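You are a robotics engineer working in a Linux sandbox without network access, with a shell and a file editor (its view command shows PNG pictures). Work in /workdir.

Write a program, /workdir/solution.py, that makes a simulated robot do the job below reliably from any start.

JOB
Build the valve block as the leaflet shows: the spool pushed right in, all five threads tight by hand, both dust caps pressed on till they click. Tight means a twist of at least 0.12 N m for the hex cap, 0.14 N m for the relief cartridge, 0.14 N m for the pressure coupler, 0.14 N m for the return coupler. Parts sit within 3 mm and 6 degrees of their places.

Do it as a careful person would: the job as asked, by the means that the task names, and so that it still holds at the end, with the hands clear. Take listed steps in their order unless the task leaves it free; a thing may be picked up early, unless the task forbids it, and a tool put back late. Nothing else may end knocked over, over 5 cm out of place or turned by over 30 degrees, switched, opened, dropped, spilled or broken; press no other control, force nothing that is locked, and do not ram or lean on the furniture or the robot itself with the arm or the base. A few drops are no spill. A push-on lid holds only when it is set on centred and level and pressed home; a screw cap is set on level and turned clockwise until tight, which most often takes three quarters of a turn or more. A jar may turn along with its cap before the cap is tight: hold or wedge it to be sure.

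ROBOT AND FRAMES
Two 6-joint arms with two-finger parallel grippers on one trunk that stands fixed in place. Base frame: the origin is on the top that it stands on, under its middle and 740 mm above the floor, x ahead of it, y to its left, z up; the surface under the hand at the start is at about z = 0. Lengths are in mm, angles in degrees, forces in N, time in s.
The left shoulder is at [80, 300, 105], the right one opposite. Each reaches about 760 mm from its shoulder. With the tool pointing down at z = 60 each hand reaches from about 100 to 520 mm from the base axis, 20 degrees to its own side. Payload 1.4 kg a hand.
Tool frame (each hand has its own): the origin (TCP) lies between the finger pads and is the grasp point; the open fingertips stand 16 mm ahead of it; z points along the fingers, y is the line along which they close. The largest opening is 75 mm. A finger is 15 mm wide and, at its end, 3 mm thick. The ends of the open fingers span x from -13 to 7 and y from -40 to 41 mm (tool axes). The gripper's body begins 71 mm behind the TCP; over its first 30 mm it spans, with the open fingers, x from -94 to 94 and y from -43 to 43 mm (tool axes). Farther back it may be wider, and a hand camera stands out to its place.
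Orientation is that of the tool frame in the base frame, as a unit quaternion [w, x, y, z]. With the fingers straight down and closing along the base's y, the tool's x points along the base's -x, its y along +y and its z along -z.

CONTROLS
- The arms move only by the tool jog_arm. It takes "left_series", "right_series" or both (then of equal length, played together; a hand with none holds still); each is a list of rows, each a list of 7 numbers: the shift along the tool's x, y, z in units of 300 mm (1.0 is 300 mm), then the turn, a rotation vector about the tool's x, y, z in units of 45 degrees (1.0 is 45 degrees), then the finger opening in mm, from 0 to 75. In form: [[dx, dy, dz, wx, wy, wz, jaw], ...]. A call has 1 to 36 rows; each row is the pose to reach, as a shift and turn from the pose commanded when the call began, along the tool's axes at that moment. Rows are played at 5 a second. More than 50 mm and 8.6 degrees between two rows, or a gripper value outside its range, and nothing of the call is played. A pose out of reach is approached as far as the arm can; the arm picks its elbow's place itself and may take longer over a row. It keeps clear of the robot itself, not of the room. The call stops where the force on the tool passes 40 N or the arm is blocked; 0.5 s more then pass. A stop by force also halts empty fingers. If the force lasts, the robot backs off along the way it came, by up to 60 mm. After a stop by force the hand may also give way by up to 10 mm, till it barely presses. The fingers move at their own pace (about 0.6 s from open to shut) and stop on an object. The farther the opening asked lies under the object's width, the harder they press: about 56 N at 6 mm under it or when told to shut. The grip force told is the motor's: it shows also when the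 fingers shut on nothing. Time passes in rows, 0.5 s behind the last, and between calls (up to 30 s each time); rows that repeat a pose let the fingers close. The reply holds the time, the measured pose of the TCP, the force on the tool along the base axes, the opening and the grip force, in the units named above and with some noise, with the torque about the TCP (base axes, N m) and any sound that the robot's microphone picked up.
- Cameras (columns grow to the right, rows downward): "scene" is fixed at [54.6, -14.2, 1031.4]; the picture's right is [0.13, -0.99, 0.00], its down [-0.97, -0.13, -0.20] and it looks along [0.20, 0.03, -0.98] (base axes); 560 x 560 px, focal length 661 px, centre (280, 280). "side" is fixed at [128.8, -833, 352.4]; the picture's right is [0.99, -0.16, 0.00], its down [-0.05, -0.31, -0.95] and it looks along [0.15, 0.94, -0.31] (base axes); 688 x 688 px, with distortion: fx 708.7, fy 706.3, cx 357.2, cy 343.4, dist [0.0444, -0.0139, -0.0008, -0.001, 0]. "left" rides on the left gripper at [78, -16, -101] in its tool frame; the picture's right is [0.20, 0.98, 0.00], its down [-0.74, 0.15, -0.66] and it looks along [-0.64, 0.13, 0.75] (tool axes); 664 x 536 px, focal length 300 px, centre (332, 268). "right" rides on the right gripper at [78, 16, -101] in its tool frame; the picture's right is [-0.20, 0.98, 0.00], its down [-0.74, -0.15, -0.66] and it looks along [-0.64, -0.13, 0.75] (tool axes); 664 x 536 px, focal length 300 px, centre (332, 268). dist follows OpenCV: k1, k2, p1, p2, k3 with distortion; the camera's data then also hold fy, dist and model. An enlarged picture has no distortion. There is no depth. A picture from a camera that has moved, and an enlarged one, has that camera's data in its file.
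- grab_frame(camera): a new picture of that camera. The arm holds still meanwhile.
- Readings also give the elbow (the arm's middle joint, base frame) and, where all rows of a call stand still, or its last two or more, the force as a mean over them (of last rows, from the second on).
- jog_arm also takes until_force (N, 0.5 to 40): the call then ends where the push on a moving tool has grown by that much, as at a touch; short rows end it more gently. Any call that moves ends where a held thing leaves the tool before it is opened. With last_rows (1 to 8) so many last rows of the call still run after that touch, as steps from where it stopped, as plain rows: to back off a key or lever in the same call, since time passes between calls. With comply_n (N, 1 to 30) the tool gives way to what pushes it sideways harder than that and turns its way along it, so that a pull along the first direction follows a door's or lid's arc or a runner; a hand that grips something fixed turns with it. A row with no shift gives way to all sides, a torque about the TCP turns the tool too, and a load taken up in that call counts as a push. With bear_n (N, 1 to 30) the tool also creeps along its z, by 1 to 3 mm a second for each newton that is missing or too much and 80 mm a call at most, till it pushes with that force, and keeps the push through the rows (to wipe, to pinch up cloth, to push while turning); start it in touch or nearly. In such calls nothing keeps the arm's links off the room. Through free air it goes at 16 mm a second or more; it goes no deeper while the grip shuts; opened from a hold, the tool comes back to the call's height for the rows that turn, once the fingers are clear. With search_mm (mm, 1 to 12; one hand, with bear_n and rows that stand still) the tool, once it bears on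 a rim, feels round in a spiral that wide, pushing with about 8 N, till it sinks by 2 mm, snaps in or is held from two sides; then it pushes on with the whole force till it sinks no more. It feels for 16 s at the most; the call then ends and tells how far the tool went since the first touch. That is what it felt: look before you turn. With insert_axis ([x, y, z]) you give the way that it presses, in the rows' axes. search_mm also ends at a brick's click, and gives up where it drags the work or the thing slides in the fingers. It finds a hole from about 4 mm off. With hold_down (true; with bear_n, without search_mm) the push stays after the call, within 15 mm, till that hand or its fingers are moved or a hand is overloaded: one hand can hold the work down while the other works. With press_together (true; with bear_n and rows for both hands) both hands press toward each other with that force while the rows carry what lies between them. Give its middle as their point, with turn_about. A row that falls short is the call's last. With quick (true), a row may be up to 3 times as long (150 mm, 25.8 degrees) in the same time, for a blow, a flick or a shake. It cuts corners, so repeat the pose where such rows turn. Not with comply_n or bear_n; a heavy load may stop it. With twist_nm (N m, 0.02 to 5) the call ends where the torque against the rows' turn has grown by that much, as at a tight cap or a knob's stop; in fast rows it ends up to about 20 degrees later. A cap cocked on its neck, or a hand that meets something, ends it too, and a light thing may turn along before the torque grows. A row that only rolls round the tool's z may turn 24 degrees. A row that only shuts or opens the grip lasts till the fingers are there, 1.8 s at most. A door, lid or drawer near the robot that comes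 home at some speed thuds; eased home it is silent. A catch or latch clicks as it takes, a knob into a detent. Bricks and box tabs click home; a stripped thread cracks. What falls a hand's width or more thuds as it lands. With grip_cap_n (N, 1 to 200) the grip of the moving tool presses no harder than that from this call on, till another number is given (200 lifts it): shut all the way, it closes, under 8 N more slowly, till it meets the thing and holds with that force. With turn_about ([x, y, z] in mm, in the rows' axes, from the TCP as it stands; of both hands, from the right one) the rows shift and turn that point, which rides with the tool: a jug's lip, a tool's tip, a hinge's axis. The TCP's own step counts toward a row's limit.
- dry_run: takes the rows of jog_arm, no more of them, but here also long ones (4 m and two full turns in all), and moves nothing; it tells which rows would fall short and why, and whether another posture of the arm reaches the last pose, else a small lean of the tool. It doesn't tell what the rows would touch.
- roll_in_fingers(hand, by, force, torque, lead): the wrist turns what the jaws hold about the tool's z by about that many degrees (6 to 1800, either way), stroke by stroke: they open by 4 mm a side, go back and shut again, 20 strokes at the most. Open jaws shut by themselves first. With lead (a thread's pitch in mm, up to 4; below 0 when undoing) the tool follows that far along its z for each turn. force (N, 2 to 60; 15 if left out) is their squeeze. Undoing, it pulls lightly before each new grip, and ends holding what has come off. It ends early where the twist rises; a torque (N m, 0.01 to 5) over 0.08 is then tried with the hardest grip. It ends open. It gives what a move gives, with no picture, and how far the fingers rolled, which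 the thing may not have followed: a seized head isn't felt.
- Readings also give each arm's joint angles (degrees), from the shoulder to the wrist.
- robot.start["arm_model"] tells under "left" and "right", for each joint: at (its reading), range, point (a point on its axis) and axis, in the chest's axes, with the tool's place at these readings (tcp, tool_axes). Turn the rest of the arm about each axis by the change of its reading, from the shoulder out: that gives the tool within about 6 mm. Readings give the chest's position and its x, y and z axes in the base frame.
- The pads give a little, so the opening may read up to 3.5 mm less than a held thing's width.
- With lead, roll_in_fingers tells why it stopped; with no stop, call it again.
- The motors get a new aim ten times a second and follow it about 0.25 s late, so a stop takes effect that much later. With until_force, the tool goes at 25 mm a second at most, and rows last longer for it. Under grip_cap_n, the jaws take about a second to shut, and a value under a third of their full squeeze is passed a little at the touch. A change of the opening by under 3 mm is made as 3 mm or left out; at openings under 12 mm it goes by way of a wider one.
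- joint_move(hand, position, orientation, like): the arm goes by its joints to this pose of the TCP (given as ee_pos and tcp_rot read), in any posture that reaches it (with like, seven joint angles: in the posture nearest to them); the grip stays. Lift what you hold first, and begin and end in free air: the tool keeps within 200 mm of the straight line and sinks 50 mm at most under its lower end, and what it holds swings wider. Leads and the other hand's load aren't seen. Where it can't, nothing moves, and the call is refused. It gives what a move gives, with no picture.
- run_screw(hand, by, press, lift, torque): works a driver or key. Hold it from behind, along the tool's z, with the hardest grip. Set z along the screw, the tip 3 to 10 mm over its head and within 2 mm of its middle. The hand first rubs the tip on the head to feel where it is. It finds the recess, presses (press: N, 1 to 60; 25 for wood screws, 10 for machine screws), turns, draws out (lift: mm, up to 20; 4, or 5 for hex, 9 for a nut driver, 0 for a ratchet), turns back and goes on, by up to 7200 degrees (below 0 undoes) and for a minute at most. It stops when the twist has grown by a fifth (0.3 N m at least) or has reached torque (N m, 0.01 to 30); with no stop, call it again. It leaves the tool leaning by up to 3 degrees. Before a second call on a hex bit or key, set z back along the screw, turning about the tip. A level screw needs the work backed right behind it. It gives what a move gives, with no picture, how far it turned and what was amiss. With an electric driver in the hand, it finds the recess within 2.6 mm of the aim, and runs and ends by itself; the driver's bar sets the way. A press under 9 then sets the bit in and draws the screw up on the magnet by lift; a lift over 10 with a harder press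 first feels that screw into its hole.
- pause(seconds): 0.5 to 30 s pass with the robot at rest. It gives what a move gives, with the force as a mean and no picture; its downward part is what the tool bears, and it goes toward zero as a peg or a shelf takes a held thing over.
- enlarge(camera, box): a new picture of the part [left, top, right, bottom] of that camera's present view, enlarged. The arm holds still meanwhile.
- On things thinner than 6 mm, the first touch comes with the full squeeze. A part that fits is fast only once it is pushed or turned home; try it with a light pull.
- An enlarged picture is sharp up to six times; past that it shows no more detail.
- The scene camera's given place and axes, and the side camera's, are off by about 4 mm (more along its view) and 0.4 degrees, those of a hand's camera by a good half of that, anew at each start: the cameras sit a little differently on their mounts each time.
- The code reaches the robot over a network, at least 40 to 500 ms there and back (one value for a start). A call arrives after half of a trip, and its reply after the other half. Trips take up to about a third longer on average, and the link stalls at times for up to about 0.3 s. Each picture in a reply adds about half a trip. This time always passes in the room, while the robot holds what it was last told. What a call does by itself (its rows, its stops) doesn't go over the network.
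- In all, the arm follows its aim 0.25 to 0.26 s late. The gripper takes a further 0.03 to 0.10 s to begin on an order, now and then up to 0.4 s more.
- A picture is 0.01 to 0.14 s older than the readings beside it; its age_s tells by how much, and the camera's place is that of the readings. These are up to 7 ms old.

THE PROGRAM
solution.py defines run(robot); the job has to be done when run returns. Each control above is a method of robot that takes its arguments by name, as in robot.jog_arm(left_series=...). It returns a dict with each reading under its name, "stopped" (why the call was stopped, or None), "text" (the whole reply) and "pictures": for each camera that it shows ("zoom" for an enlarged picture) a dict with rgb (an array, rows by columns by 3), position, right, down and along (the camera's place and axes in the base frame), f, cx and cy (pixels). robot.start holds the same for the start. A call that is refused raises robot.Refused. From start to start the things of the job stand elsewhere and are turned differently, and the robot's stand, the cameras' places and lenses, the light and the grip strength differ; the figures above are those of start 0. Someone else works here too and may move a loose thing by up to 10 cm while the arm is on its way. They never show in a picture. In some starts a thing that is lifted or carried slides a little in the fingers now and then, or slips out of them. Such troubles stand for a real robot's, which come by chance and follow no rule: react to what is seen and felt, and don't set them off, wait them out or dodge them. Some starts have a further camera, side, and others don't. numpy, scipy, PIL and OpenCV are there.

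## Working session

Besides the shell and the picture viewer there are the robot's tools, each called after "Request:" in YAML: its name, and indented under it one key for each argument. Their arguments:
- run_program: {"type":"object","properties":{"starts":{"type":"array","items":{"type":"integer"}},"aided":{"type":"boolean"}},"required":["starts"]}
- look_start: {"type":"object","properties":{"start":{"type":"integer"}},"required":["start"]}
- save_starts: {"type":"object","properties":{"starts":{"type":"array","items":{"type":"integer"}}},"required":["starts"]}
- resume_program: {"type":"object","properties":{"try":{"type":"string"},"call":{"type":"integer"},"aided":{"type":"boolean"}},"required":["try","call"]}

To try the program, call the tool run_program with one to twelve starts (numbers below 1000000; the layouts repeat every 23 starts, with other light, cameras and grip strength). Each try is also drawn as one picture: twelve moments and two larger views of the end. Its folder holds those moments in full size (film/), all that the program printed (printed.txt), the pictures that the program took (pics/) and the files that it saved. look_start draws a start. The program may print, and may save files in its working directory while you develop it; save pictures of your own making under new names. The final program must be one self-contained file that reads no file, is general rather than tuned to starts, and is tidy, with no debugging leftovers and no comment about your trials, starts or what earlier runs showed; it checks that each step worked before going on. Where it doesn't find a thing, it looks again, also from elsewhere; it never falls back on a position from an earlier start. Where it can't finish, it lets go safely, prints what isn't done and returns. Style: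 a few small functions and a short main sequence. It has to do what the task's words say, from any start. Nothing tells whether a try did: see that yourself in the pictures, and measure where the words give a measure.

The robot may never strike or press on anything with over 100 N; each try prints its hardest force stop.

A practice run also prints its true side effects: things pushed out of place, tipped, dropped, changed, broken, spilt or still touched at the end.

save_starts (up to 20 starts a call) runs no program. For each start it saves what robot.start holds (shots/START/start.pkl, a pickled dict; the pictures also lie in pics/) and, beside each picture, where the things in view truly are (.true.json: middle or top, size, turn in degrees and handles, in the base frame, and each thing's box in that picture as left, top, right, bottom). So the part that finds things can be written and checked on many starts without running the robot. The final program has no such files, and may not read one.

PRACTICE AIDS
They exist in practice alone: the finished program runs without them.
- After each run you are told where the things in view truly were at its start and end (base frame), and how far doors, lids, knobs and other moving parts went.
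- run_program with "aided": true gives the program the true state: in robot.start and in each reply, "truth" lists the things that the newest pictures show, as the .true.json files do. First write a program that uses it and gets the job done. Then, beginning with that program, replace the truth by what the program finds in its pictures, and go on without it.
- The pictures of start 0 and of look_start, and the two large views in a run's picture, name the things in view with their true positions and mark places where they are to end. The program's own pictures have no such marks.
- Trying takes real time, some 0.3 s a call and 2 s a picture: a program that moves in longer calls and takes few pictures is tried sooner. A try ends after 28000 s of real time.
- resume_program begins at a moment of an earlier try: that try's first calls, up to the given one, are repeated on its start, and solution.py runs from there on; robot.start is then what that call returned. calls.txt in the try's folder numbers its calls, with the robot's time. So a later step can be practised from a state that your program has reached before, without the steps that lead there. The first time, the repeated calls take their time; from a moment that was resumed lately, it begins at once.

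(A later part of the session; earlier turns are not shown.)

```bash
cd /workdir; cat src/f_block.py src/g_parts.py
```

```text
# ---------------------------------------------------------------- seeing the block

def block_edges(eye):
    """Edges on the block that face the eye: points, tangents (brighter on their right), channel, chamfer's foot."""
    edges = []
    angles = np.linspace(0, 2 * np.pi, 40, endpoint=False)
    ring = np.c_[np.cos(angles), np.sin(angles), 0 * angles]
    for x, y, radius in PORTS.values():
        edges.append((ring * radius + (x, y, BLOCK[2]), ring, 0, -0.8 * (ring + Z)))
    for channel, (port, radius) in enumerate(RINGS.items(), 1):
        middle = (*PORTS[port][:2], BLOCK[2])
        edges += [(ring * (radius + side * 1.25) + middle, -side * ring, channel, 0 * ring) for side in (-1, 1)]
    for out, along in ((X, Y), (-X, Y), (Y, X), (-Y, X)):
        points = (out / 2 + np.linspace(-0.46, 0.46, 40)[:, None] * along + Z) * BLOCK - 0.5 * out
        edges.append((points, np.tile(-out, (40, 1)), 0, np.tile(0.5 * (out - Z), (40, 1))))
    edges = [(points, np.cross(Z, normals), channel, feet) for points, normals, channel, feet in edges]
    if unit(eye - BORE[:3, 3])[0] > 0.6:
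        turn = BORE[:3, :3].T
        edges += [(carry(BORE, 8.3 * ring), np.cross(Z, ring) @ turn, 0, -0.8 * (ring + Z) @ turn)] * 2
    points, tangents, channels, feet = zip(*edges)
    return np.vstack(points), np.vstack(tangents), np.repeat(channels, 40), np.vstack(feet)


def block_channels(rgb):
    """Brightness, redness and blueness."""
    return np.stack([rgb.min(-1), rgb[..., 0] - rgb[..., 1], rgb[..., 2] - rgb[..., 0]], -1)


def fit_block(picture, block, spread):
    """Fits the block's pose to a picture, from a guess that is good to about spread (mm, degrees).

    Returns the pose, the information on its twist, and the share of the edges in view that were met."""
    points, tangents, channels, feet = block_edges((inv(block) @ picture.camera)[:3, 3])
    image = block_channels(blur(picture.rgb, 0.7))
    prior, guess = np.repeat(spread, 3) ** -2.0, block @ pose(BLOCK * Z)
    top, points = guess, points - BLOCK * Z
    scale = picture.focal[0] / norm(top[:3, 3] - picture.camera[:3, 3])
    for reach in np.maximum(np.geomspace(min(2.5 * spread[0], 6) * scale, 0.8 * scale, 7), 2):
        pixels, across = crosswise(picture, carry(top, points), tangents @ top[:3, :3].T)
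        steps = np.arange(-reach - 1, reach + 1.1, 0.5)
        values = sample(image, pixels[:, None] + steps[:, None] * across[:, None])[np.arange(len(points)), :, channels]
        place, height = peak(values[:, 2:] - values[:, :-2])
        miss = steps[1] + place / 2
        to_foot = ((picture.project(carry(top, points + feet)) - pixels) * across).sum(1)
        miss = np.where(np.abs(miss - to_foot) < np.abs(miss), miss - to_foot, miss)
        in_view = picture.shows(pixels, reach) & ~picture.hides(carry(top, points))
        slopes, noise, step = pull(picture, top, points, across), max(reach / 6, 0.3), np.zeros(6)
        for _ in range(5):
            weights = in_view * (height > 4) / (noise ** 2 + (miss - slopes @ step) ** 2) / 10
            info = slopes.T * weights @ slopes
            step = np.linalg.solve(info + np.diag(prior), slopes.T @ (weights * miss) - prior * twist(inv(guess) @ top))
        top = top @ pose(step[:3], step[3:])
    met = in_view & (height > 4) & (np.abs(miss - slopes @ step) < 2 * noise)
    return top @ pose(-BLOCK * Z), info, met.sum() / max(in_view.sum(), 150)


def spot_block(picture, around, span, turns):
    """Searches a square of the bench for the block's top. Returns its match (0 to 1) and pose."""
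    cell = 2.0
    axis = np.arange(-span, span + 1, cell)
    grid = np.stack(np.meshgrid(axis, axis, [BLOCK[2]]), -1)[:, :, 0]
    pixels = picture.project(carry(around, grid))
    rgb = sample(blur(picture.rgb, 0.8), pixels)
    plan = block_channels(rgb) / (blur(rgb.mean(-1), 6)[..., None] + 30)
    plan = (plan - blur(plan, 3)) * picture.shows(pixels)[..., None]
    best = (0, around)
    for turn in turns:
        local = carry(spin(Z, -turn), np.stack(np.meshgrid(*[np.arange(-90, 91, cell)] * 2, [0]), -1)[:, :, 0])[..., :2]
        pattern = (np.abs(local) < BLOCK[:2] / 2).all(-1)[..., None] * np.array([0.6, 0.1, -0.1])
        for x, y, radius in PORTS.values():
            pattern[norm(local - (x, y)) < radius, 0] = 0
        for port, colour in zip(RINGS, ((0.2, 0.9, -0.9), (0.2, -0.1, 0.7))):
            pattern[np.abs(norm(local - PORTS[port][:2]) - RINGS[port]) < 1.5] = colour
        pattern = blur(pattern.astype(np.float32), 0.8)
        pattern -= blur(pattern, 3)
        mask = (np.abs(local) < BLOCK[:2] / 2 + 2).all(-1).astype(np.float32)
        energy = cv2.matchTemplate((blur(plan, 0.6) ** 2).sum(-1), mask, cv2.TM_CCORR) + 1
        pattern *= mask[..., None]
        match = cv2.matchTemplate(blur(plan, 0.6), pattern, cv2.TM_CCORR) / np.sqrt(energy * (pattern ** 2).sum())
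        _, score, _, (col, row) = cv2.minMaxLoc(match)
        if score > best[0]:
            best = score, around @ pose((axis[col] + 90, axis[row] + 90, 0), Z * turn)
    return best


def spot_leaflet(pictures, block):
    """Finds the foot of the leaflet behind the block: a bright sheet with darker things around it."""
    share = np.linspace(-0.47, 0.47, 20)[:, None]
    sides = [((out / 2 + share * along + Z / 2) * LEAFLET, out) for out, along in ((X, Z), (-X, Z), (Z, X), (-Z, X))]
    best, spread = np.array([0, 200, 0]), np.array([80, 40, 10])
    for count, band in (12000, 12), (3000, 8), (1500, 5), (1500, 4):
        tries = best + spread * RANDOM.normal(size=(count, 3))
        feet, score = block @ pose(tries * (X + Y), tries * Z), 0
        for picture in pictures:
            image = blur(np.log(picture.rgb[..., 0] + 20), 1.5)
            inner, outer = (picture.project(carry(feet @ LEAN, np.vstack([rim + way * out for rim, out in sides])))
                            for way in (-band, band))
            score += ((sample(image, inner) - sample(image, outer)).clip(-0.4, 0.4) * picture.shows(outer)).mean(1)
        best, spread = tries[score.argmax()], spread / 3
    log("leaflet", best, score.max()) #dbg
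    return feet[score.argmax()]


# ---------------------------------------------------------------- seeing the parts

def grain(image):
    """The direction of an image's edges as doubled angles; faint edges count nearly as much as strong ones."""
    slope = cv2.Sobel(image, cv2.CV_32F, 1, 0) + 1j * cv2.Sobel(image, cv2.CV_32F, 0, 1)
    energy = (np.abs(slope) ** 2).sum(-1)
    field = (slope ** 2).sum(-1) / (energy + 12 * np.quantile(energy, 0.3) + 1e-6)
    return np.dstack([field.real, field.imag]).astype(np.float32)


def doubled(normals):
    return np.stack([normals[..., 0] ** 2 - normals[..., 1] ** 2, 2 * normals[..., 0] * normals[..., 1]], -1)


def outline(picture, shape, place):
    """Points and tangents, in its own frame, of a part's edges that show in a picture."""
    points, tangents = shape.edges((inv(place) @ picture.camera)[:3, 3])
    shown = picture.shows(picture.project(carry(place, points))) & ~picture.hides(carry(place, points))
    return points[shown], tangents[shown]


def agreement(picture, field, places, points, tangents):
    """How well (0 to 1) a part's edges at these places run with a picture's grain."""
    turned = tangents @ np.swapaxes(places[..., :3, :3], -1, -2)
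    pixels, across = crosswise(picture, carry(places, points), turned)
    return np.maximum((sample(field, pixels) * doubled(across)).sum(-1), 0) @ norm(tangents) / max(norm(tangents).sum(), 40)


def fit_part(picture, shape, guess, spread, axes=np.eye(4), wide=False):
    """Fits a part's pose to a picture. spread: how far its middle may be off, as a twist in these axes.

    A wide fit starts from the best of many guesses. Returns the pose, and how well its edges are met."""
    middle, prior = pose(shape.middle(guess), twist(axes)[3:]), np.array(spread, float) ** -2
    scale = picture.focal[0] / norm(middle[:3, 3] - picture.camera[:3, 3])
    image = blur(np.sqrt(picture.rgb), max(0.1 * scale, 0.8))
    field, steps = grain(image), np.linspace(-2, 2, 41)

    def refine(frame, inner):
        for reach in np.geomspace(1.5, 0.3, 6):
            place = frame @ inner
            points, tangents = outline(picture, shape, place)
            pixels, across = crosswise(picture, carry(place, points), tangents @ place[:3, :3].T)
            lines = pixels[:, None] + reach * scale * steps[:, None] * across[:, None]
            change = norm(sample(image, lines + across[:, None]) - sample(image, lines - across[:, None]))
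            crest = np.pad((change[:, 1:-1] >= change[:, 2:]) & (change[:, 1:-1] >= change[:, :-2]), ((0, 0), (1, 1)))
            merit = crest * change ** 2 / (change ** 2 + 0.3 ** 2) * np.exp(-steps ** 2 / 2)
            slopes, misses = pull(picture, frame, carry(inner, points), across) / scale, reach * steps[merit.argmax(1)]
            step = np.zeros(6)
            for _ in range(5):
                weights = merit.max(1) / ((reach / 3) ** 2 + (misses - slopes @ step) ** 2) / 15
                step = np.linalg.solve(slopes.T * weights @ slopes + np.diag(prior),
                                       slopes.T @ (weights * misses) - prior * twist(inv(middle) @ frame))
            frame = frame @ pose(step[:3], step[3:])
        met = agreement(picture, field, frame @ inner, *outline(picture, shape, frame @ inner))
        return met - 0.003 * prior @ twist(inv(middle) @ frame) ** 2, frame @ inner

    fits = []
    for roll in (0, 20, 40) if wide and shape.form.any() else (0,):
        inner = inv(middle) @ guess @ spin(Z, roll)
        fits.append(refine(middle, inner))
        if wide:
            tries = RANDOM.normal(0, spread, (2000, 6))
            frames = middle @ pose(tries[:, :3], tries[:, 3:])
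            edges = (some[::2] for some in outline(picture, shape, middle @ inner))
            merits = agreement(picture, blur(field, 0.3 * scale), frames @ inner, *edges)
            fits += [refine(frame, inner) for frame in frames[np.argsort(-merits)[:2]]]
    return max(fits, key=lambda fit: fit[0])[::-1]


def tints(rgb, usual):
    """How well each pixel goes with each finish; usual is the bench's brightness."""
    red, green, blue = np.moveaxis(np.log(rgb + 10), -1, 0)
    redness, blueness = red - green, blue - green
    grey = np.exp(-(redness / 0.35) ** 2 - (blueness / 0.2) ** 2)
    dark = np.clip(1 - 3 * (green - np.log(usual + 10)), 0, 1)
    return np.dstack([grey, grey * dark, -5 * blueness - 0.75, -2.5 * blueness - 1, 3 * redness - 0.6, 5 * blueness - 0.5]).clip(0, 1)


class Overhead(Picture):
    """The surroundings of a point as the same camera would see them looking straight down, cell mm a pixel.

    Its maps tell how well each pixel goes with each finish, and with edges in eight directions."""

    def __init__(self, picture, point, span, cell):
        eye, axis = picture.camera[:3, 3], np.arange(-span, span, cell / 2)
        smooth = blur(picture.rgb, max(0.3 * cell * picture.focal[0] / norm(eye - point), 0.7))
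        rgb = sample(smooth, picture.project(point + axis[:, None] * X - axis[:, None, None] * Y))
        cx, cy = (span + (eye - point)[:2] * (1, -1)) / cell + 0.5
        super().__init__({"rgb": rgb[::2, ::2], "f": (eye - point)[2] / cell, "cx": cx, "cy": cy}, pose(eye, X * 180))
        edges = grain(np.sqrt(rgb)) @ doubled(spin(Z, np.arange(8) * 22.5)[:, :2, 0]).T
        maps = np.dstack([tints(rgb, np.median(picture.rgb[::8, ::8, 1])), np.maximum(edges, 0.35 * edges)])
        self.maps, self.cell = np.moveaxis(blur(maps.astype(np.float32), 0.8)[::2, ::2], -1, 0).copy(), cell

    def match(self, shape, place, reach=0):
        """The best match of a part within so many mm of a place, and where it lies; large parts count more."""
        n, sight = int(reach / self.cell), unit((self.camera[:3, 3] - shape.middle(place)) @ place[:3, :3])
        points, tangents, skin, finishes, around = shape.aspect(*(sight * (6 if n else 500)).round())
        windows = np.lib.stride_tricks.sliding_window_view(self.maps, (2 * n + 1,) * 2, (1, 2))

        def gather(points, channels):
            cols, rows = (self.project(carry(place, points)) - n).round().astype(int).clip(0, windows.shape[1] - 1).T
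            return windows[channels, rows, cols]

        runs = (self.project(carry(place, points + tangents)) - self.project(carry(place, points))) * self.cell
        channels = 6 + (np.arctan2(runs[:, 0], -runs[:, 1]) / np.pi * 8).round().astype(int) % 8
        lengths = np.maximum(norm(runs), 1.1).astype(np.float32)
        edges = np.tensordot(lengths, gather(points, channels), 1) / np.sqrt(150 * lengths.sum())
        rarity = 1 / (np.bincount(finishes)[finishes] + np.float32(15))
        inside = np.tensordot((rarity / rarity.sum()).astype(np.float32), gather(skin, finishes), 1)
        outside = gather(around, np.bincount(finishes).argmax()).mean(0)
        unusual = place[2, 2] < -0.9 or 0.8 < place[2, 2] < 0.93
        score = edges * inside * (1 - outside * (1 if shape.length < 30 else 0.5)) * (0.8 if unusual else 1)
        row, col = np.unravel_index(score.argmax(), score.shape)
        return score.max(), pose(((col - n) * self.cell, (n - row) * self.cell, 0)) @ place


def guess_parts(picture, point, reach, cell):
    """Ways in which a part may rest near a point, the likeliest first."""
    plan, guesses = Overhead(picture, point + 10 * Z, reach + 60, cell), []
    for shape in SHAPES:
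        rim = int((60 - shape.length / 2) / cell)
        if plan.maps[int(shape.finish.max()), rim:-rim, rim:-rim].max() > 0.4:
            for tilt in shape.rests:
                for yaw in np.arange(0, 360 if tilt % 180 else 60 if shape.flats else 1, 10 * cell):
                    guesses.append(Part(shape, *plan.match(shape, pose(point) @ shape.resting(tilt, yaw), reach)[::-1]))
    return sorted(guesses, key=lambda part: -part.score)


def recognise(picture, point):
    """The part that a close picture shows at a point of its support."""
    rivals, fine = [], Overhead(picture, point + 10 * Z, 75, 0.5)
    for part in guess_parts(picture, point, 16, 1):
        alike = [other.place[:3, 2] @ part.place[:3, 2] for other in rivals if other.shape is part.shape]
        if len(rivals) < 9 and len(alike) < 6 and max(alike, default=0) < 0.9:
            rivals.append(part)
    for part in rivals:
        part.place = fit_part(picture, part.shape, part.place, (2, 2, 2, 4, 4, 6))[0]
        part.score = fine.match(part.shape, part.place)[0]
    log("    rivals", [(p.shape.name[:4], int(np.degrees(np.arccos(p.place[2, 2]))), round(float(p.score), 2)) for p in sorted(rivals, key=lambda p: -p.score)[:4]]) #dbg
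    return max(rivals, key=lambda part: part.score, default=Part(POPPET, pose(point), 0))
```

```bash
cd /workdir; cat src/h_bench.py src/i_plan.py
```

```text
# ---------------------------------------------------------------- the bench: what is where, and ways round it

DOWN = spin(Y, 180)
PARKED = np.array([0.0, -35, 75, 85, 0, 0])
MAST = [solid(pose((0, 0, 35)), (90, 90, 70), 45), solid(pose((0, 0, 60), Y * -18) @ pose(Z * 250), (64, 64, 500), 32)]


class Bench:
    """What is known of the bench, and the arms' ways over it. One arm is out at a time."""

    def __init__(self, robot):
        self.robot = robot
        self.arms = [Arm(robot, "left"), Arm(robot, "right")]
        self.block, self.station, self.parts = None, MAST, []

    def furnish(self, leaflet, width):
        """Notes what stands about the block."""
        self.station = MAST + [solid(self.block @ pose((*middle, size[2] / 2)), size) for middle, size, _ in FIXTURES + [STORES]]
        self.station.append(solid(leaflet @ LEAN @ pose((0, 50, 150)), (width, 130, 340)))

    def level(self, point):
        """The height at which a part rests there."""
        local = np.abs(carry(inv(self.block), point[None])[0, :2] - [middle for middle, _, _ in FIXTURES])
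        return max([0] + [level for off, (_, size, level) in zip(local, FIXTURES) if (2 * off < size[:2]).all()])

    def obstacles(self, without=()):
        without = [*without, *(arm.part for arm in self.arms)]
        return self.station + [part.solid() for part in self.parts if part not in without]

    def other(self, arm):
        return self.arms[arm is self.arms[0]]

    def clearance(self, arm, q, opening, solids, load=np.zeros((0, 3))):
        """Least gap of the fingers (and their load), and of the rest of the arm, in each of the postures (n, 6)."""
        frames = arm.frames(q)
        fingers = carry(frames[:, 6], np.vstack([finger_outline(opening), load]))
        links, _, radii = arm.balls
        balls, others = arm.ball_middles(frames), self.other(arm).ball_middles(self.other(arm).frames(PARKED))
        hand, trunk = links >= 3, links <= 1
        body = [(np.minimum(distance(balls[:, ~trunk], solids), balls[:, ~trunk, 2]) - radii[~trunk]).min(1),
                (norm(balls[:, hand, None] - balls[:, None, trunk]) - radii[hand, None] - radii[trunk]).min((1, 2)) - 5,
                (norm(fingers[:, ::3, None] - balls[:, None, trunk]) - radii[trunk]).min((1, 2)) - 5,
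                (norm(balls[:, ~trunk, None] - others) - radii[~trunk, None] - radii).min((1, 2)) - 25]
        return np.minimum(distance(fingers, solids), fingers[..., 2]).min(1), np.min(body, 0)

    def gaps(self, arm, q):
        """How far the arm keeps from everything in the postures (..., 6); negative where it can't take them."""
        gaps, able = np.full(q.shape[:-1], -99.0), arm.leeway(q) > 0
        if able.any():
            gaps[able] = np.min(self.clearance(arm, q[able], arm.width, self.obstacles(), arm.load()), 0)
        return gaps

    def route(self, arm, goal):
        """Corners of a way through free air to a posture, direct or by a detour."""
        ends, share = np.array([np.clip(arm.joints, *(arm.limits + [[0.1], [-0.1]])), goal]), np.linspace(0, 1, 21)[1:-1, None]
        margins = np.minimum(self.gaps(arm, ends) - 1 + 60 * share, 18).T
        if (self.gaps(arm, ends[0] + share * (goal - ends[0])) > np.minimum(margins[0], margins[1, ::-1])).all():
            return ends
        for spread in (12, 25, 50, 50):
            vias = ends[0] + RANDOM.uniform(0, 1, (400, 1)) * (goal - ends[0]) + RANDOM.normal(0, spread, (400, 6))
            vias = vias[self.gaps(arm, vias) > 25]
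            lengths = norm((vias[:, None] - ends) * [3, 3, 3, 1.5, 1.5, 1]).sum(1)
            for via in vias[np.argsort(lengths)[:80]]:
                if (self.gaps(arm, ends[:, None] + share * (via - ends[:, None])) > margins).all():
                    return np.array([ends[0], via, goal])
        raise Setback(f"the {arm.name} arm finds no free way")

    def travel(self, arm, goal, opening=None):
        """Takes the arm through free air to a posture."""
        if goal is not PARKED:
            self.park(self.other(arm))
        if arm.leeway(goal) < 0:
            raise Setback(f"the {arm.name} arm doesn't reach there")
        path, arm.fix = [], np.eye(4)
        for a, b in itertools.pairwise(self.route(arm, goal)):
            tools = arm.read_pose(np.linspace(a, b, 21))
            steps = twist(inv(tools[:-1]) @ tools[1:])
            rows = int(20 * max(norm(steps[:, :3]).max() / 36, norm(steps[:, 3:]).max() / 7)) + 1
            path += list(np.linspace(a, b, rows + 1)[1:])
        arm.follow(path, opening)

    def park(self, arm):
        """Folds an arm up out of the other's way."""
        if np.abs(arm.q - PARKED).max() > 5:
            self.travel(arm, PARKED)

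    def in_sight(self, eyes, points):
        """Which lines of sight pass the station and the arms' feet."""
        rays = points[..., None, :] + np.geomspace(12, 300, 16)[:, None] * unit(eyes - points)[..., None, :]
        return distance(rays, self.station + [solid(arm.foot, (100, 100, 320), 50) for arm in self.arms]).min(-1) > 2

    def viewpoints(self, arm, point, near, far, count=2000):
        """Free postures whose camera sees a point from that far, past the fingers; and the camera's places."""
        azimuth, tilt, roll = RANDOM.uniform((0, 0, 0), (360, 60, 360), (count, 3)).T
        tools = spin(Z, azimuth) @ spin(Y, tilt) @ spin(Z, roll) @ DOWN
        sights = (tools @ arm.seat())[:, :3, :3] @ unit(np.array([0, -0.42, 1]))
        eyes = point - sights * RANDOM.uniform(near, far, (count, 1))
        tools[:, :3, 3] = eyes - tools[:, :3, :3] @ arm.seat()[:3, 3]
        q = arm.solve(tools)
        keep = (arm.leeway(q) > 4) & (sights[:, 2] < -0.45)
        keep[keep] = self.gaps(arm, q[keep]) > (20 if arm.sightings else 45)
        return q[keep], eyes[keep]

    def view(self, point, near, far, way=-Z):
        """Takes a hand to where it sees a point, as nearly along a way as it can. Returns its arm."""
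        options = []
        for arm in self.arms:
            q, eyes = self.viewpoints(arm, point, near, far)
            cost = 0.3 * np.abs(q - arm.q).max(1) + 0.1 * norm(point - arm.foot[:3, 3]) - 0.15 * norm(point - eyes)
            cost -= 300 * (unit(point - eyes) @ way + self.in_sight(eyes, point))
            options += zip(cost, itertools.repeat(arm), q)
        if not options:
            raise Setback("no hand can look there")
        _, arm, q = min(options, key=lambda option: option[0])
        self.travel(arm, q)
        return arm

    def calibrate(self, arm, views=8):
        """Improves the arm's model by looking at the block from postures that differ as much as they can."""
        tried, top = [arm.q], self.block[:3, 3] + BLOCK * Z
        for _ in range(views + 5):
            q, _ = self.viewpoints(arm, top, 170, 330)
            if len(arm.sightings) >= views or not len(q):
                break
            novelty = norm((q[:, None] - np.array(tried)) * [1.5, 1.5, 1.5, 1.3, 1.3, 0.7]).min(1)
            tried.append(q[np.argmax(np.minimum(novelty, 90) - 0.3 * np.abs(q - arm.q).max(1))])
            with contextlib.suppress(Setback):
                self.travel(arm, tried[-1])
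                picture, seen = arm.look(top, 190), self.block
                if len(arm.sightings) < 4:
                    seen = fit_block(picture, spot_block(picture, seen, 140, range(-8, 9, 4))[1], (8, 4))[0]
                seen, info, met = fit_block(picture, seen, (2, 2))
                log("  calibrate", arm.name, round(met, 2), twist(inv(self.block @ pose(BLOCK * Z)) @ seen @ pose(BLOCK * Z))) #dbg
                if met > 0.6:
                    arm.learn(self.block, seen, info)

    def register(self, arm, point):
        """Corrects what is left of the arm's error near a point on the block, as it stands now."""
        picture = arm.look(point, 170)
        if arm.part:
            picture.screens.append(ConvexHull(carry(arm.tool() @ arm.hold, arm.part.shape.hull)).equations)
        seen, _, met = fit_block(picture, self.block, (2, 0.7))
        if met > 0.3:
            arm.fix = pose(point - carry(seen @ inv(self.block), point[None])[0]) @ arm.fix
        snap_block(picture, seen, met); log("  register", round(met, 2), point - carry(seen @ inv(self.block), point[None])[0]) #dbg


# ---------------------------------------------------------------- finding things

LIKELY, SURE = 0.2, 0.36  # scores of a recognised part


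def find_block(bench):
    """Looks for the block with the fixed cameras, then with the hands."""
    fixed = [(name, None) for name in ("scene", "side") if name in bench.robot.start["pictures"]]
    hands = [(arm.name, np.array([arm.side * yaw, -5, 85, 85, 0, 0])) for yaw in (45, 10, 70) for arm in bench.arms]
    for name, posture in fixed + hands:
        if posture is not None:
            bench.travel(bench.arms[name == "right"], posture)
        picture = Picture(bench.robot.grab_frame(camera=name)["pictures"][name])
        score, block = spot_block(picture, pose(300 * X), 500, range(0, 360, 6))
        if score > 0.35:
            picture = Picture(bench.robot.enlarge(camera=name, box=picture.box(block[:3, 3] + BLOCK * Z, 220))["pictures"]["zoom"])
            block = fit_block(picture, spot_block(picture, block, 120, range(-6, 7, 2))[1], (10, 3))[0]
            block, _, met = fit_block(picture, block, (5, 2))
            snap_block(picture, block, met); log("block", name, round(score, 2), round(met, 2), twist(block)) #dbg
            if met > 0.6:
                return align(block, pose(carry(block, BLOCK * Z[None])[0] * (X + Y)))
    raise Setback("the valve block is nowhere to be seen")


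def find_station(bench):
    """Finds the block, calibrates the arms on it, and finds the leaflet, which gets a wide berth till then."""
    for arm in bench.arms:
        bench.park(arm)
    bench.block = find_block(bench)
    bench.furnish(bench.block @ pose(140 * Y), 720)
    for arm in bench.arms:
        bench.calibrate(arm)
    pictures = []
    for x in (-1, 1):
        point, way = carry(bench.block, np.array([[60 * x, 110, 70], [x, 3, -2.5]]))
        pictures.append(bench.view(point, 200, 420, unit(way - bench.block[:3, 3])).look())
    bench.furnish(spot_leaflet(pictures, bench.block), 460)
    snap_leaflet(pictures, bench) #dbg


def inspect(bench, arm, middle, width):
    """Takes a close picture of a point, and notes the part there unless a better known one takes up that room."""
    picture = arm.look(middle, width)
    sight = middle - picture.camera[:3, 3]
    part = recognise(picture, middle + sight * (bench.level(middle) + 10 - middle[2]) / sight[2] - 10 * Z)
    snap(picture, part.shape, part.place, "%s %.2f" % (part.shape.name, part.score)) #dbg
    rivals = [other for other in bench.parts if other.overlaps(part)]
    if part.score > LIKELY and not any(other.fitted or other.score > part.score for other in rivals):
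        bench.parts = [other for other in bench.parts if other not in rivals] + [part]
        return part


def survey(bench, wanted, around):
    """Searches the bench outward from a point, till loose parts of the wanted shapes are known."""
    spots = np.array(list(itertools.product(np.arange(-60, 900, 45), np.arange(-800, 800, 45), [0]))) + RANDOM.uniform(0, 45) * (X + Y)
    spots = np.array([spot + bench.level(spot) * Z for spot in spots if min(norm(spot - arm.foot[:3, 3]) for arm in bench.arms) < 780])
    spots = spots[bench.in_sight(spots + 100 * Z, spots + 10 * Z)]
    while len(spots):
        far = norm((spots - around) @ bench.block[:3, :3] * (1, 1.6, 0))
        known = [part.shape for part in bench.parts if not part.fitted and part.score > (SURE if far.min() < 450 else LIKELY)]
        if not collections.Counter(wanted) - collections.Counter(known):
            return
        first, done = spots[far.argmin()], far == far.min()
        for point in spots[norm(spots - first) < 130].mean(0), first:
            with contextlib.suppress(Setback):
                done |= scan(bench, point + 10 * Z, spots)
                break
        log("survey", first, done.sum(), len(spots), len(known)) #dbg
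        spots = spots[~done]


def scan(bench, point, spots):
    """Looks for parts about a point. Tells which of the spots it has seen."""
    arm = bench.view(point, 150, 380)
    picture = arm.look(point, 320)
    snap(picture, None, None, "tile") #dbg
    eye, middles = picture.camera[:3, 3], spots + 10 * Z
    seen = bench.in_sight(eye, middles) & (unit(eye - middles)[:, 2] > 0.55)
    for near in middles + 32 * spin(Z, np.arange(0, 360, 45))[:, None, :3, 0]:
        seen &= picture.shows(picture.project(near)) & ~picture.hides(near)
    guesses = [guess for spot in spots[seen] for guess in guess_parts(picture, spot, 26, 1.5)[:1]]
    tried = []
    for guess in sorted(guesses, key=lambda part: -part.score):
        if guess.score > 0.15 and not any(other.overlaps(guess) for other in tried + [part for part in bench.parts if part.score > SURE]):
            log("   guess", guess.shape.name, round(guess.score, 2), guess.middle()) #dbg
            tried.append(inspect(bench, arm, guess.middle(), max(90, guess.shape.length + 25)) or guess)
    return seen


# ---------------------------------------------------------------- choosing grasps

PITCHES = np.array([0, *(side * p for p in (15, 30, 40, 45, 50, 55, 60, 70, 80, 90, 120, 135) for side in (1, -1))])
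LIFT = pose(35 * Z)
PLAY = 12  # the fingers come at a part this much wider than it is


def grasps(shape):
    """The tool's pose on a part for each pitch: 0 is along its axis; above 0 the camera is toward its top."""
    turned = spin(Y, PITCHES) @ DOWN
    corners = carry(turned, np.array([[6.5, 0, TIP], [-6, 0, TIP]]))
    reach = np.where(np.abs(PITCHES) < 20, 6.2, min(shape.widest - 2.5, 7))
    beyond = np.where(PITCHES < 0, corners[..., 0].max(1) - reach, corners[..., 0].min(1) + reach)
    height = np.where(np.abs(PITCHES) > 90, shape.length - 3 - corners[..., 2].max(1), shape.waist - corners[..., 2].min(1))
    return pose(np.c_[-beyond, 0 * beyond, height]) @ turned


def strain(bench, arm, tools, opening, without, away=LIFT):
    """How awkward these poses of the tool, and the way out of them, are; infinite where they can't be had."""
    flat = tools.reshape(-1, 4, 4)
    q = arm.solve(np.array([flat, away @ flat]))
    leeway = arm.leeway(q).min(0)
    cost, able = np.full(len(flat), np.inf), (leeway > 3) & (flat[:, 2, 2] < 0.1) & (np.abs(flat[:, 2, 1]) < 0.7)
    if able.any():
        gaps = bench.clearance(arm, q[:, able].reshape(-1, 6), opening, bench.obstacles(without))
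        fingers, body = np.reshape(gaps, (2, 2, -1)).min(1)
        tight = 6 * np.maximum(5 - fingers, 0) + 1.5 * np.maximum(20 - body, 0) + np.maximum(15 - leeway[able], 0)
        awkward = tight + 60 * np.abs(flat[able, 2, 1]) + 0.03 * np.abs(q[0, able, 5])
        cost[able] = np.where((fingers > 0.8) & (body > 5), awkward, np.inf)
    return cost.reshape(tools.shape[:-2])


def cheapest(tools, costs):
    return tools[np.arange(len(tools)), costs.argmin(1)], costs.min(1)


def pick_costs(bench, arm, part, place):
    """For each pitch, the best tool pose to take a part at that place, and its cost."""
    level = np.degrees(np.arctan2(place[2, 1], place[2, 0]))
    rolls = np.arange(0, 360, 60) if part.shape.flats else level + np.arange(0, 360, 15)
    tools = place @ spin(Z, rolls) @ grasps(part.shape)[:, None]
    return cheapest(tools, strain(bench, arm, tools, part.shape.girth + PLAY, [part]))


def put_costs(bench, arm, part, goal, away):
    """For each pitch, the best tool pose to set a part at a goal, turned as it may be, and its cost."""
    tools = goal @ spin(Z, np.arange(0, 360, 10)) @ grasps(part.shape)[:, None]
    host = [other for other in bench.parts if other.fitted and other.overlaps(Part(part.shape, goal, 1))]
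    tools, costs = cheapest(tools, strain(bench, arm, tools, part.shape.girth + 8, [part, *host], away))
    return tools, np.where(np.abs(PITCHES) > 90, np.inf, costs + 0.4 * np.abs(PITCHES) + 15 * (PITCHES < -20))


Move = collections.namedtuple("Move", "cost arm take put")


def best_move(bench, takes, puts):
    """Of the picks and the puts of both arms, the pair with the same pitch that costs least."""
    moves = [Move(a + b, arm, take, put) for arm, picks, sets in zip(bench.arms, takes, puts) for take, a, put, b in zip(*picks, *sets)]
    return min(moves, key=lambda move: move.cost)


def free_places(bench, part, tilts, count):
    """Poses in which a part could be laid down on the bare bench, out of the spool's way."""
    spots = carry(bench.block, RANDOM.uniform((-400, -260, 0), (400, 200, 0), (30 * count, 3)))
    solids = bench.obstacles([part]) + [solid(bench.block @ BORE, (60, 60, 260))] + [solid(arm.foot, (130, 240, 100)) for arm in bench.arms]
    spots = spots[(distance(spots + 5 * Z, solids) > part.shape.length / 2 + 25) & (spots[:, 0] > 80)]
    return [pose(spot + 0.5 * Z) @ part.shape.resting(RANDOM.choice(tilts), RANDOM.uniform(0, 360)) for spot in spots[:count]]


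def plan_move(bench, part, goal, away):
    """How to take a part to a goal, or else to a place from which that goes better. Tells which of the two it is."""
    takes = [pick_costs(bench, arm, part, part.place) for arm in bench.arms]
    puts = [put_costs(bench, arm, part, goal, away) for arm in bench.arms]
    best, direct = best_move(bench, takes, puts), True
    log("  direct", best.arm.name, best.cost) #dbg
    for count in (60, 150):
        if best.cost > (65 if direct else 1e3):
            for place in free_places(bench, part, [tilt for tilt in part.shape.rests if tilt in (0, 61, 64, 90)], count):
                stops = [pick_costs(bench, arm, part, place) for arm in bench.arms]
                move = best_move(bench, takes, stops)
                move = move._replace(cost=0.5 * move.cost + min(best_move(bench, stops, puts).cost, 500) + 20)
                if move.cost < best.cost:
                    best, direct = move, False
    if best.cost == np.inf:
        raise Setback(f"neither hand can take the {part.shape.name} to its place")
    return best, direct


def plan_strokes(bench, part, seat):
    """The arm, its grasp on a part that is to be screwed down to a seat, and how far it can turn it in a stroke."""
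    options = []
    for arm in bench.arms:
        for pitch, grasp in zip(PITCHES[:7], grasps(part.shape)):
            tools = spin(Z, -10.0 * np.arange(54)) @ grasp
            costs = strain(bench, arm, seat @ tools, 2 * part.shape.widest + 8, [part], pose(18 * Z))
            costs[1:][np.abs(np.diff(arm.solve(seat @ tools), axis=0)).max(1) > 25] = np.inf
            pace = 6 if part.shape.flats else 2
            for first, n in itertools.product(range(0, 36, pace), range(pace, 19, pace)):
                cost = costs[first:first + n + 1].max() + 2 * abs(pitch) + 500 / n
                options.append((cost, arm, tools[first], 10 * n))
    cost, arm, grasp, span = min(options, key=lambda option: option[0])
    if cost == np.inf:
        raise Setback(f"neither hand can turn the {part.shape.name}")
    log("  strokes", arm.name, round(cost), np.degrees(np.arccos(-grasp[2, 2])).round(), span) #dbg
    return arm, grasp, span
```

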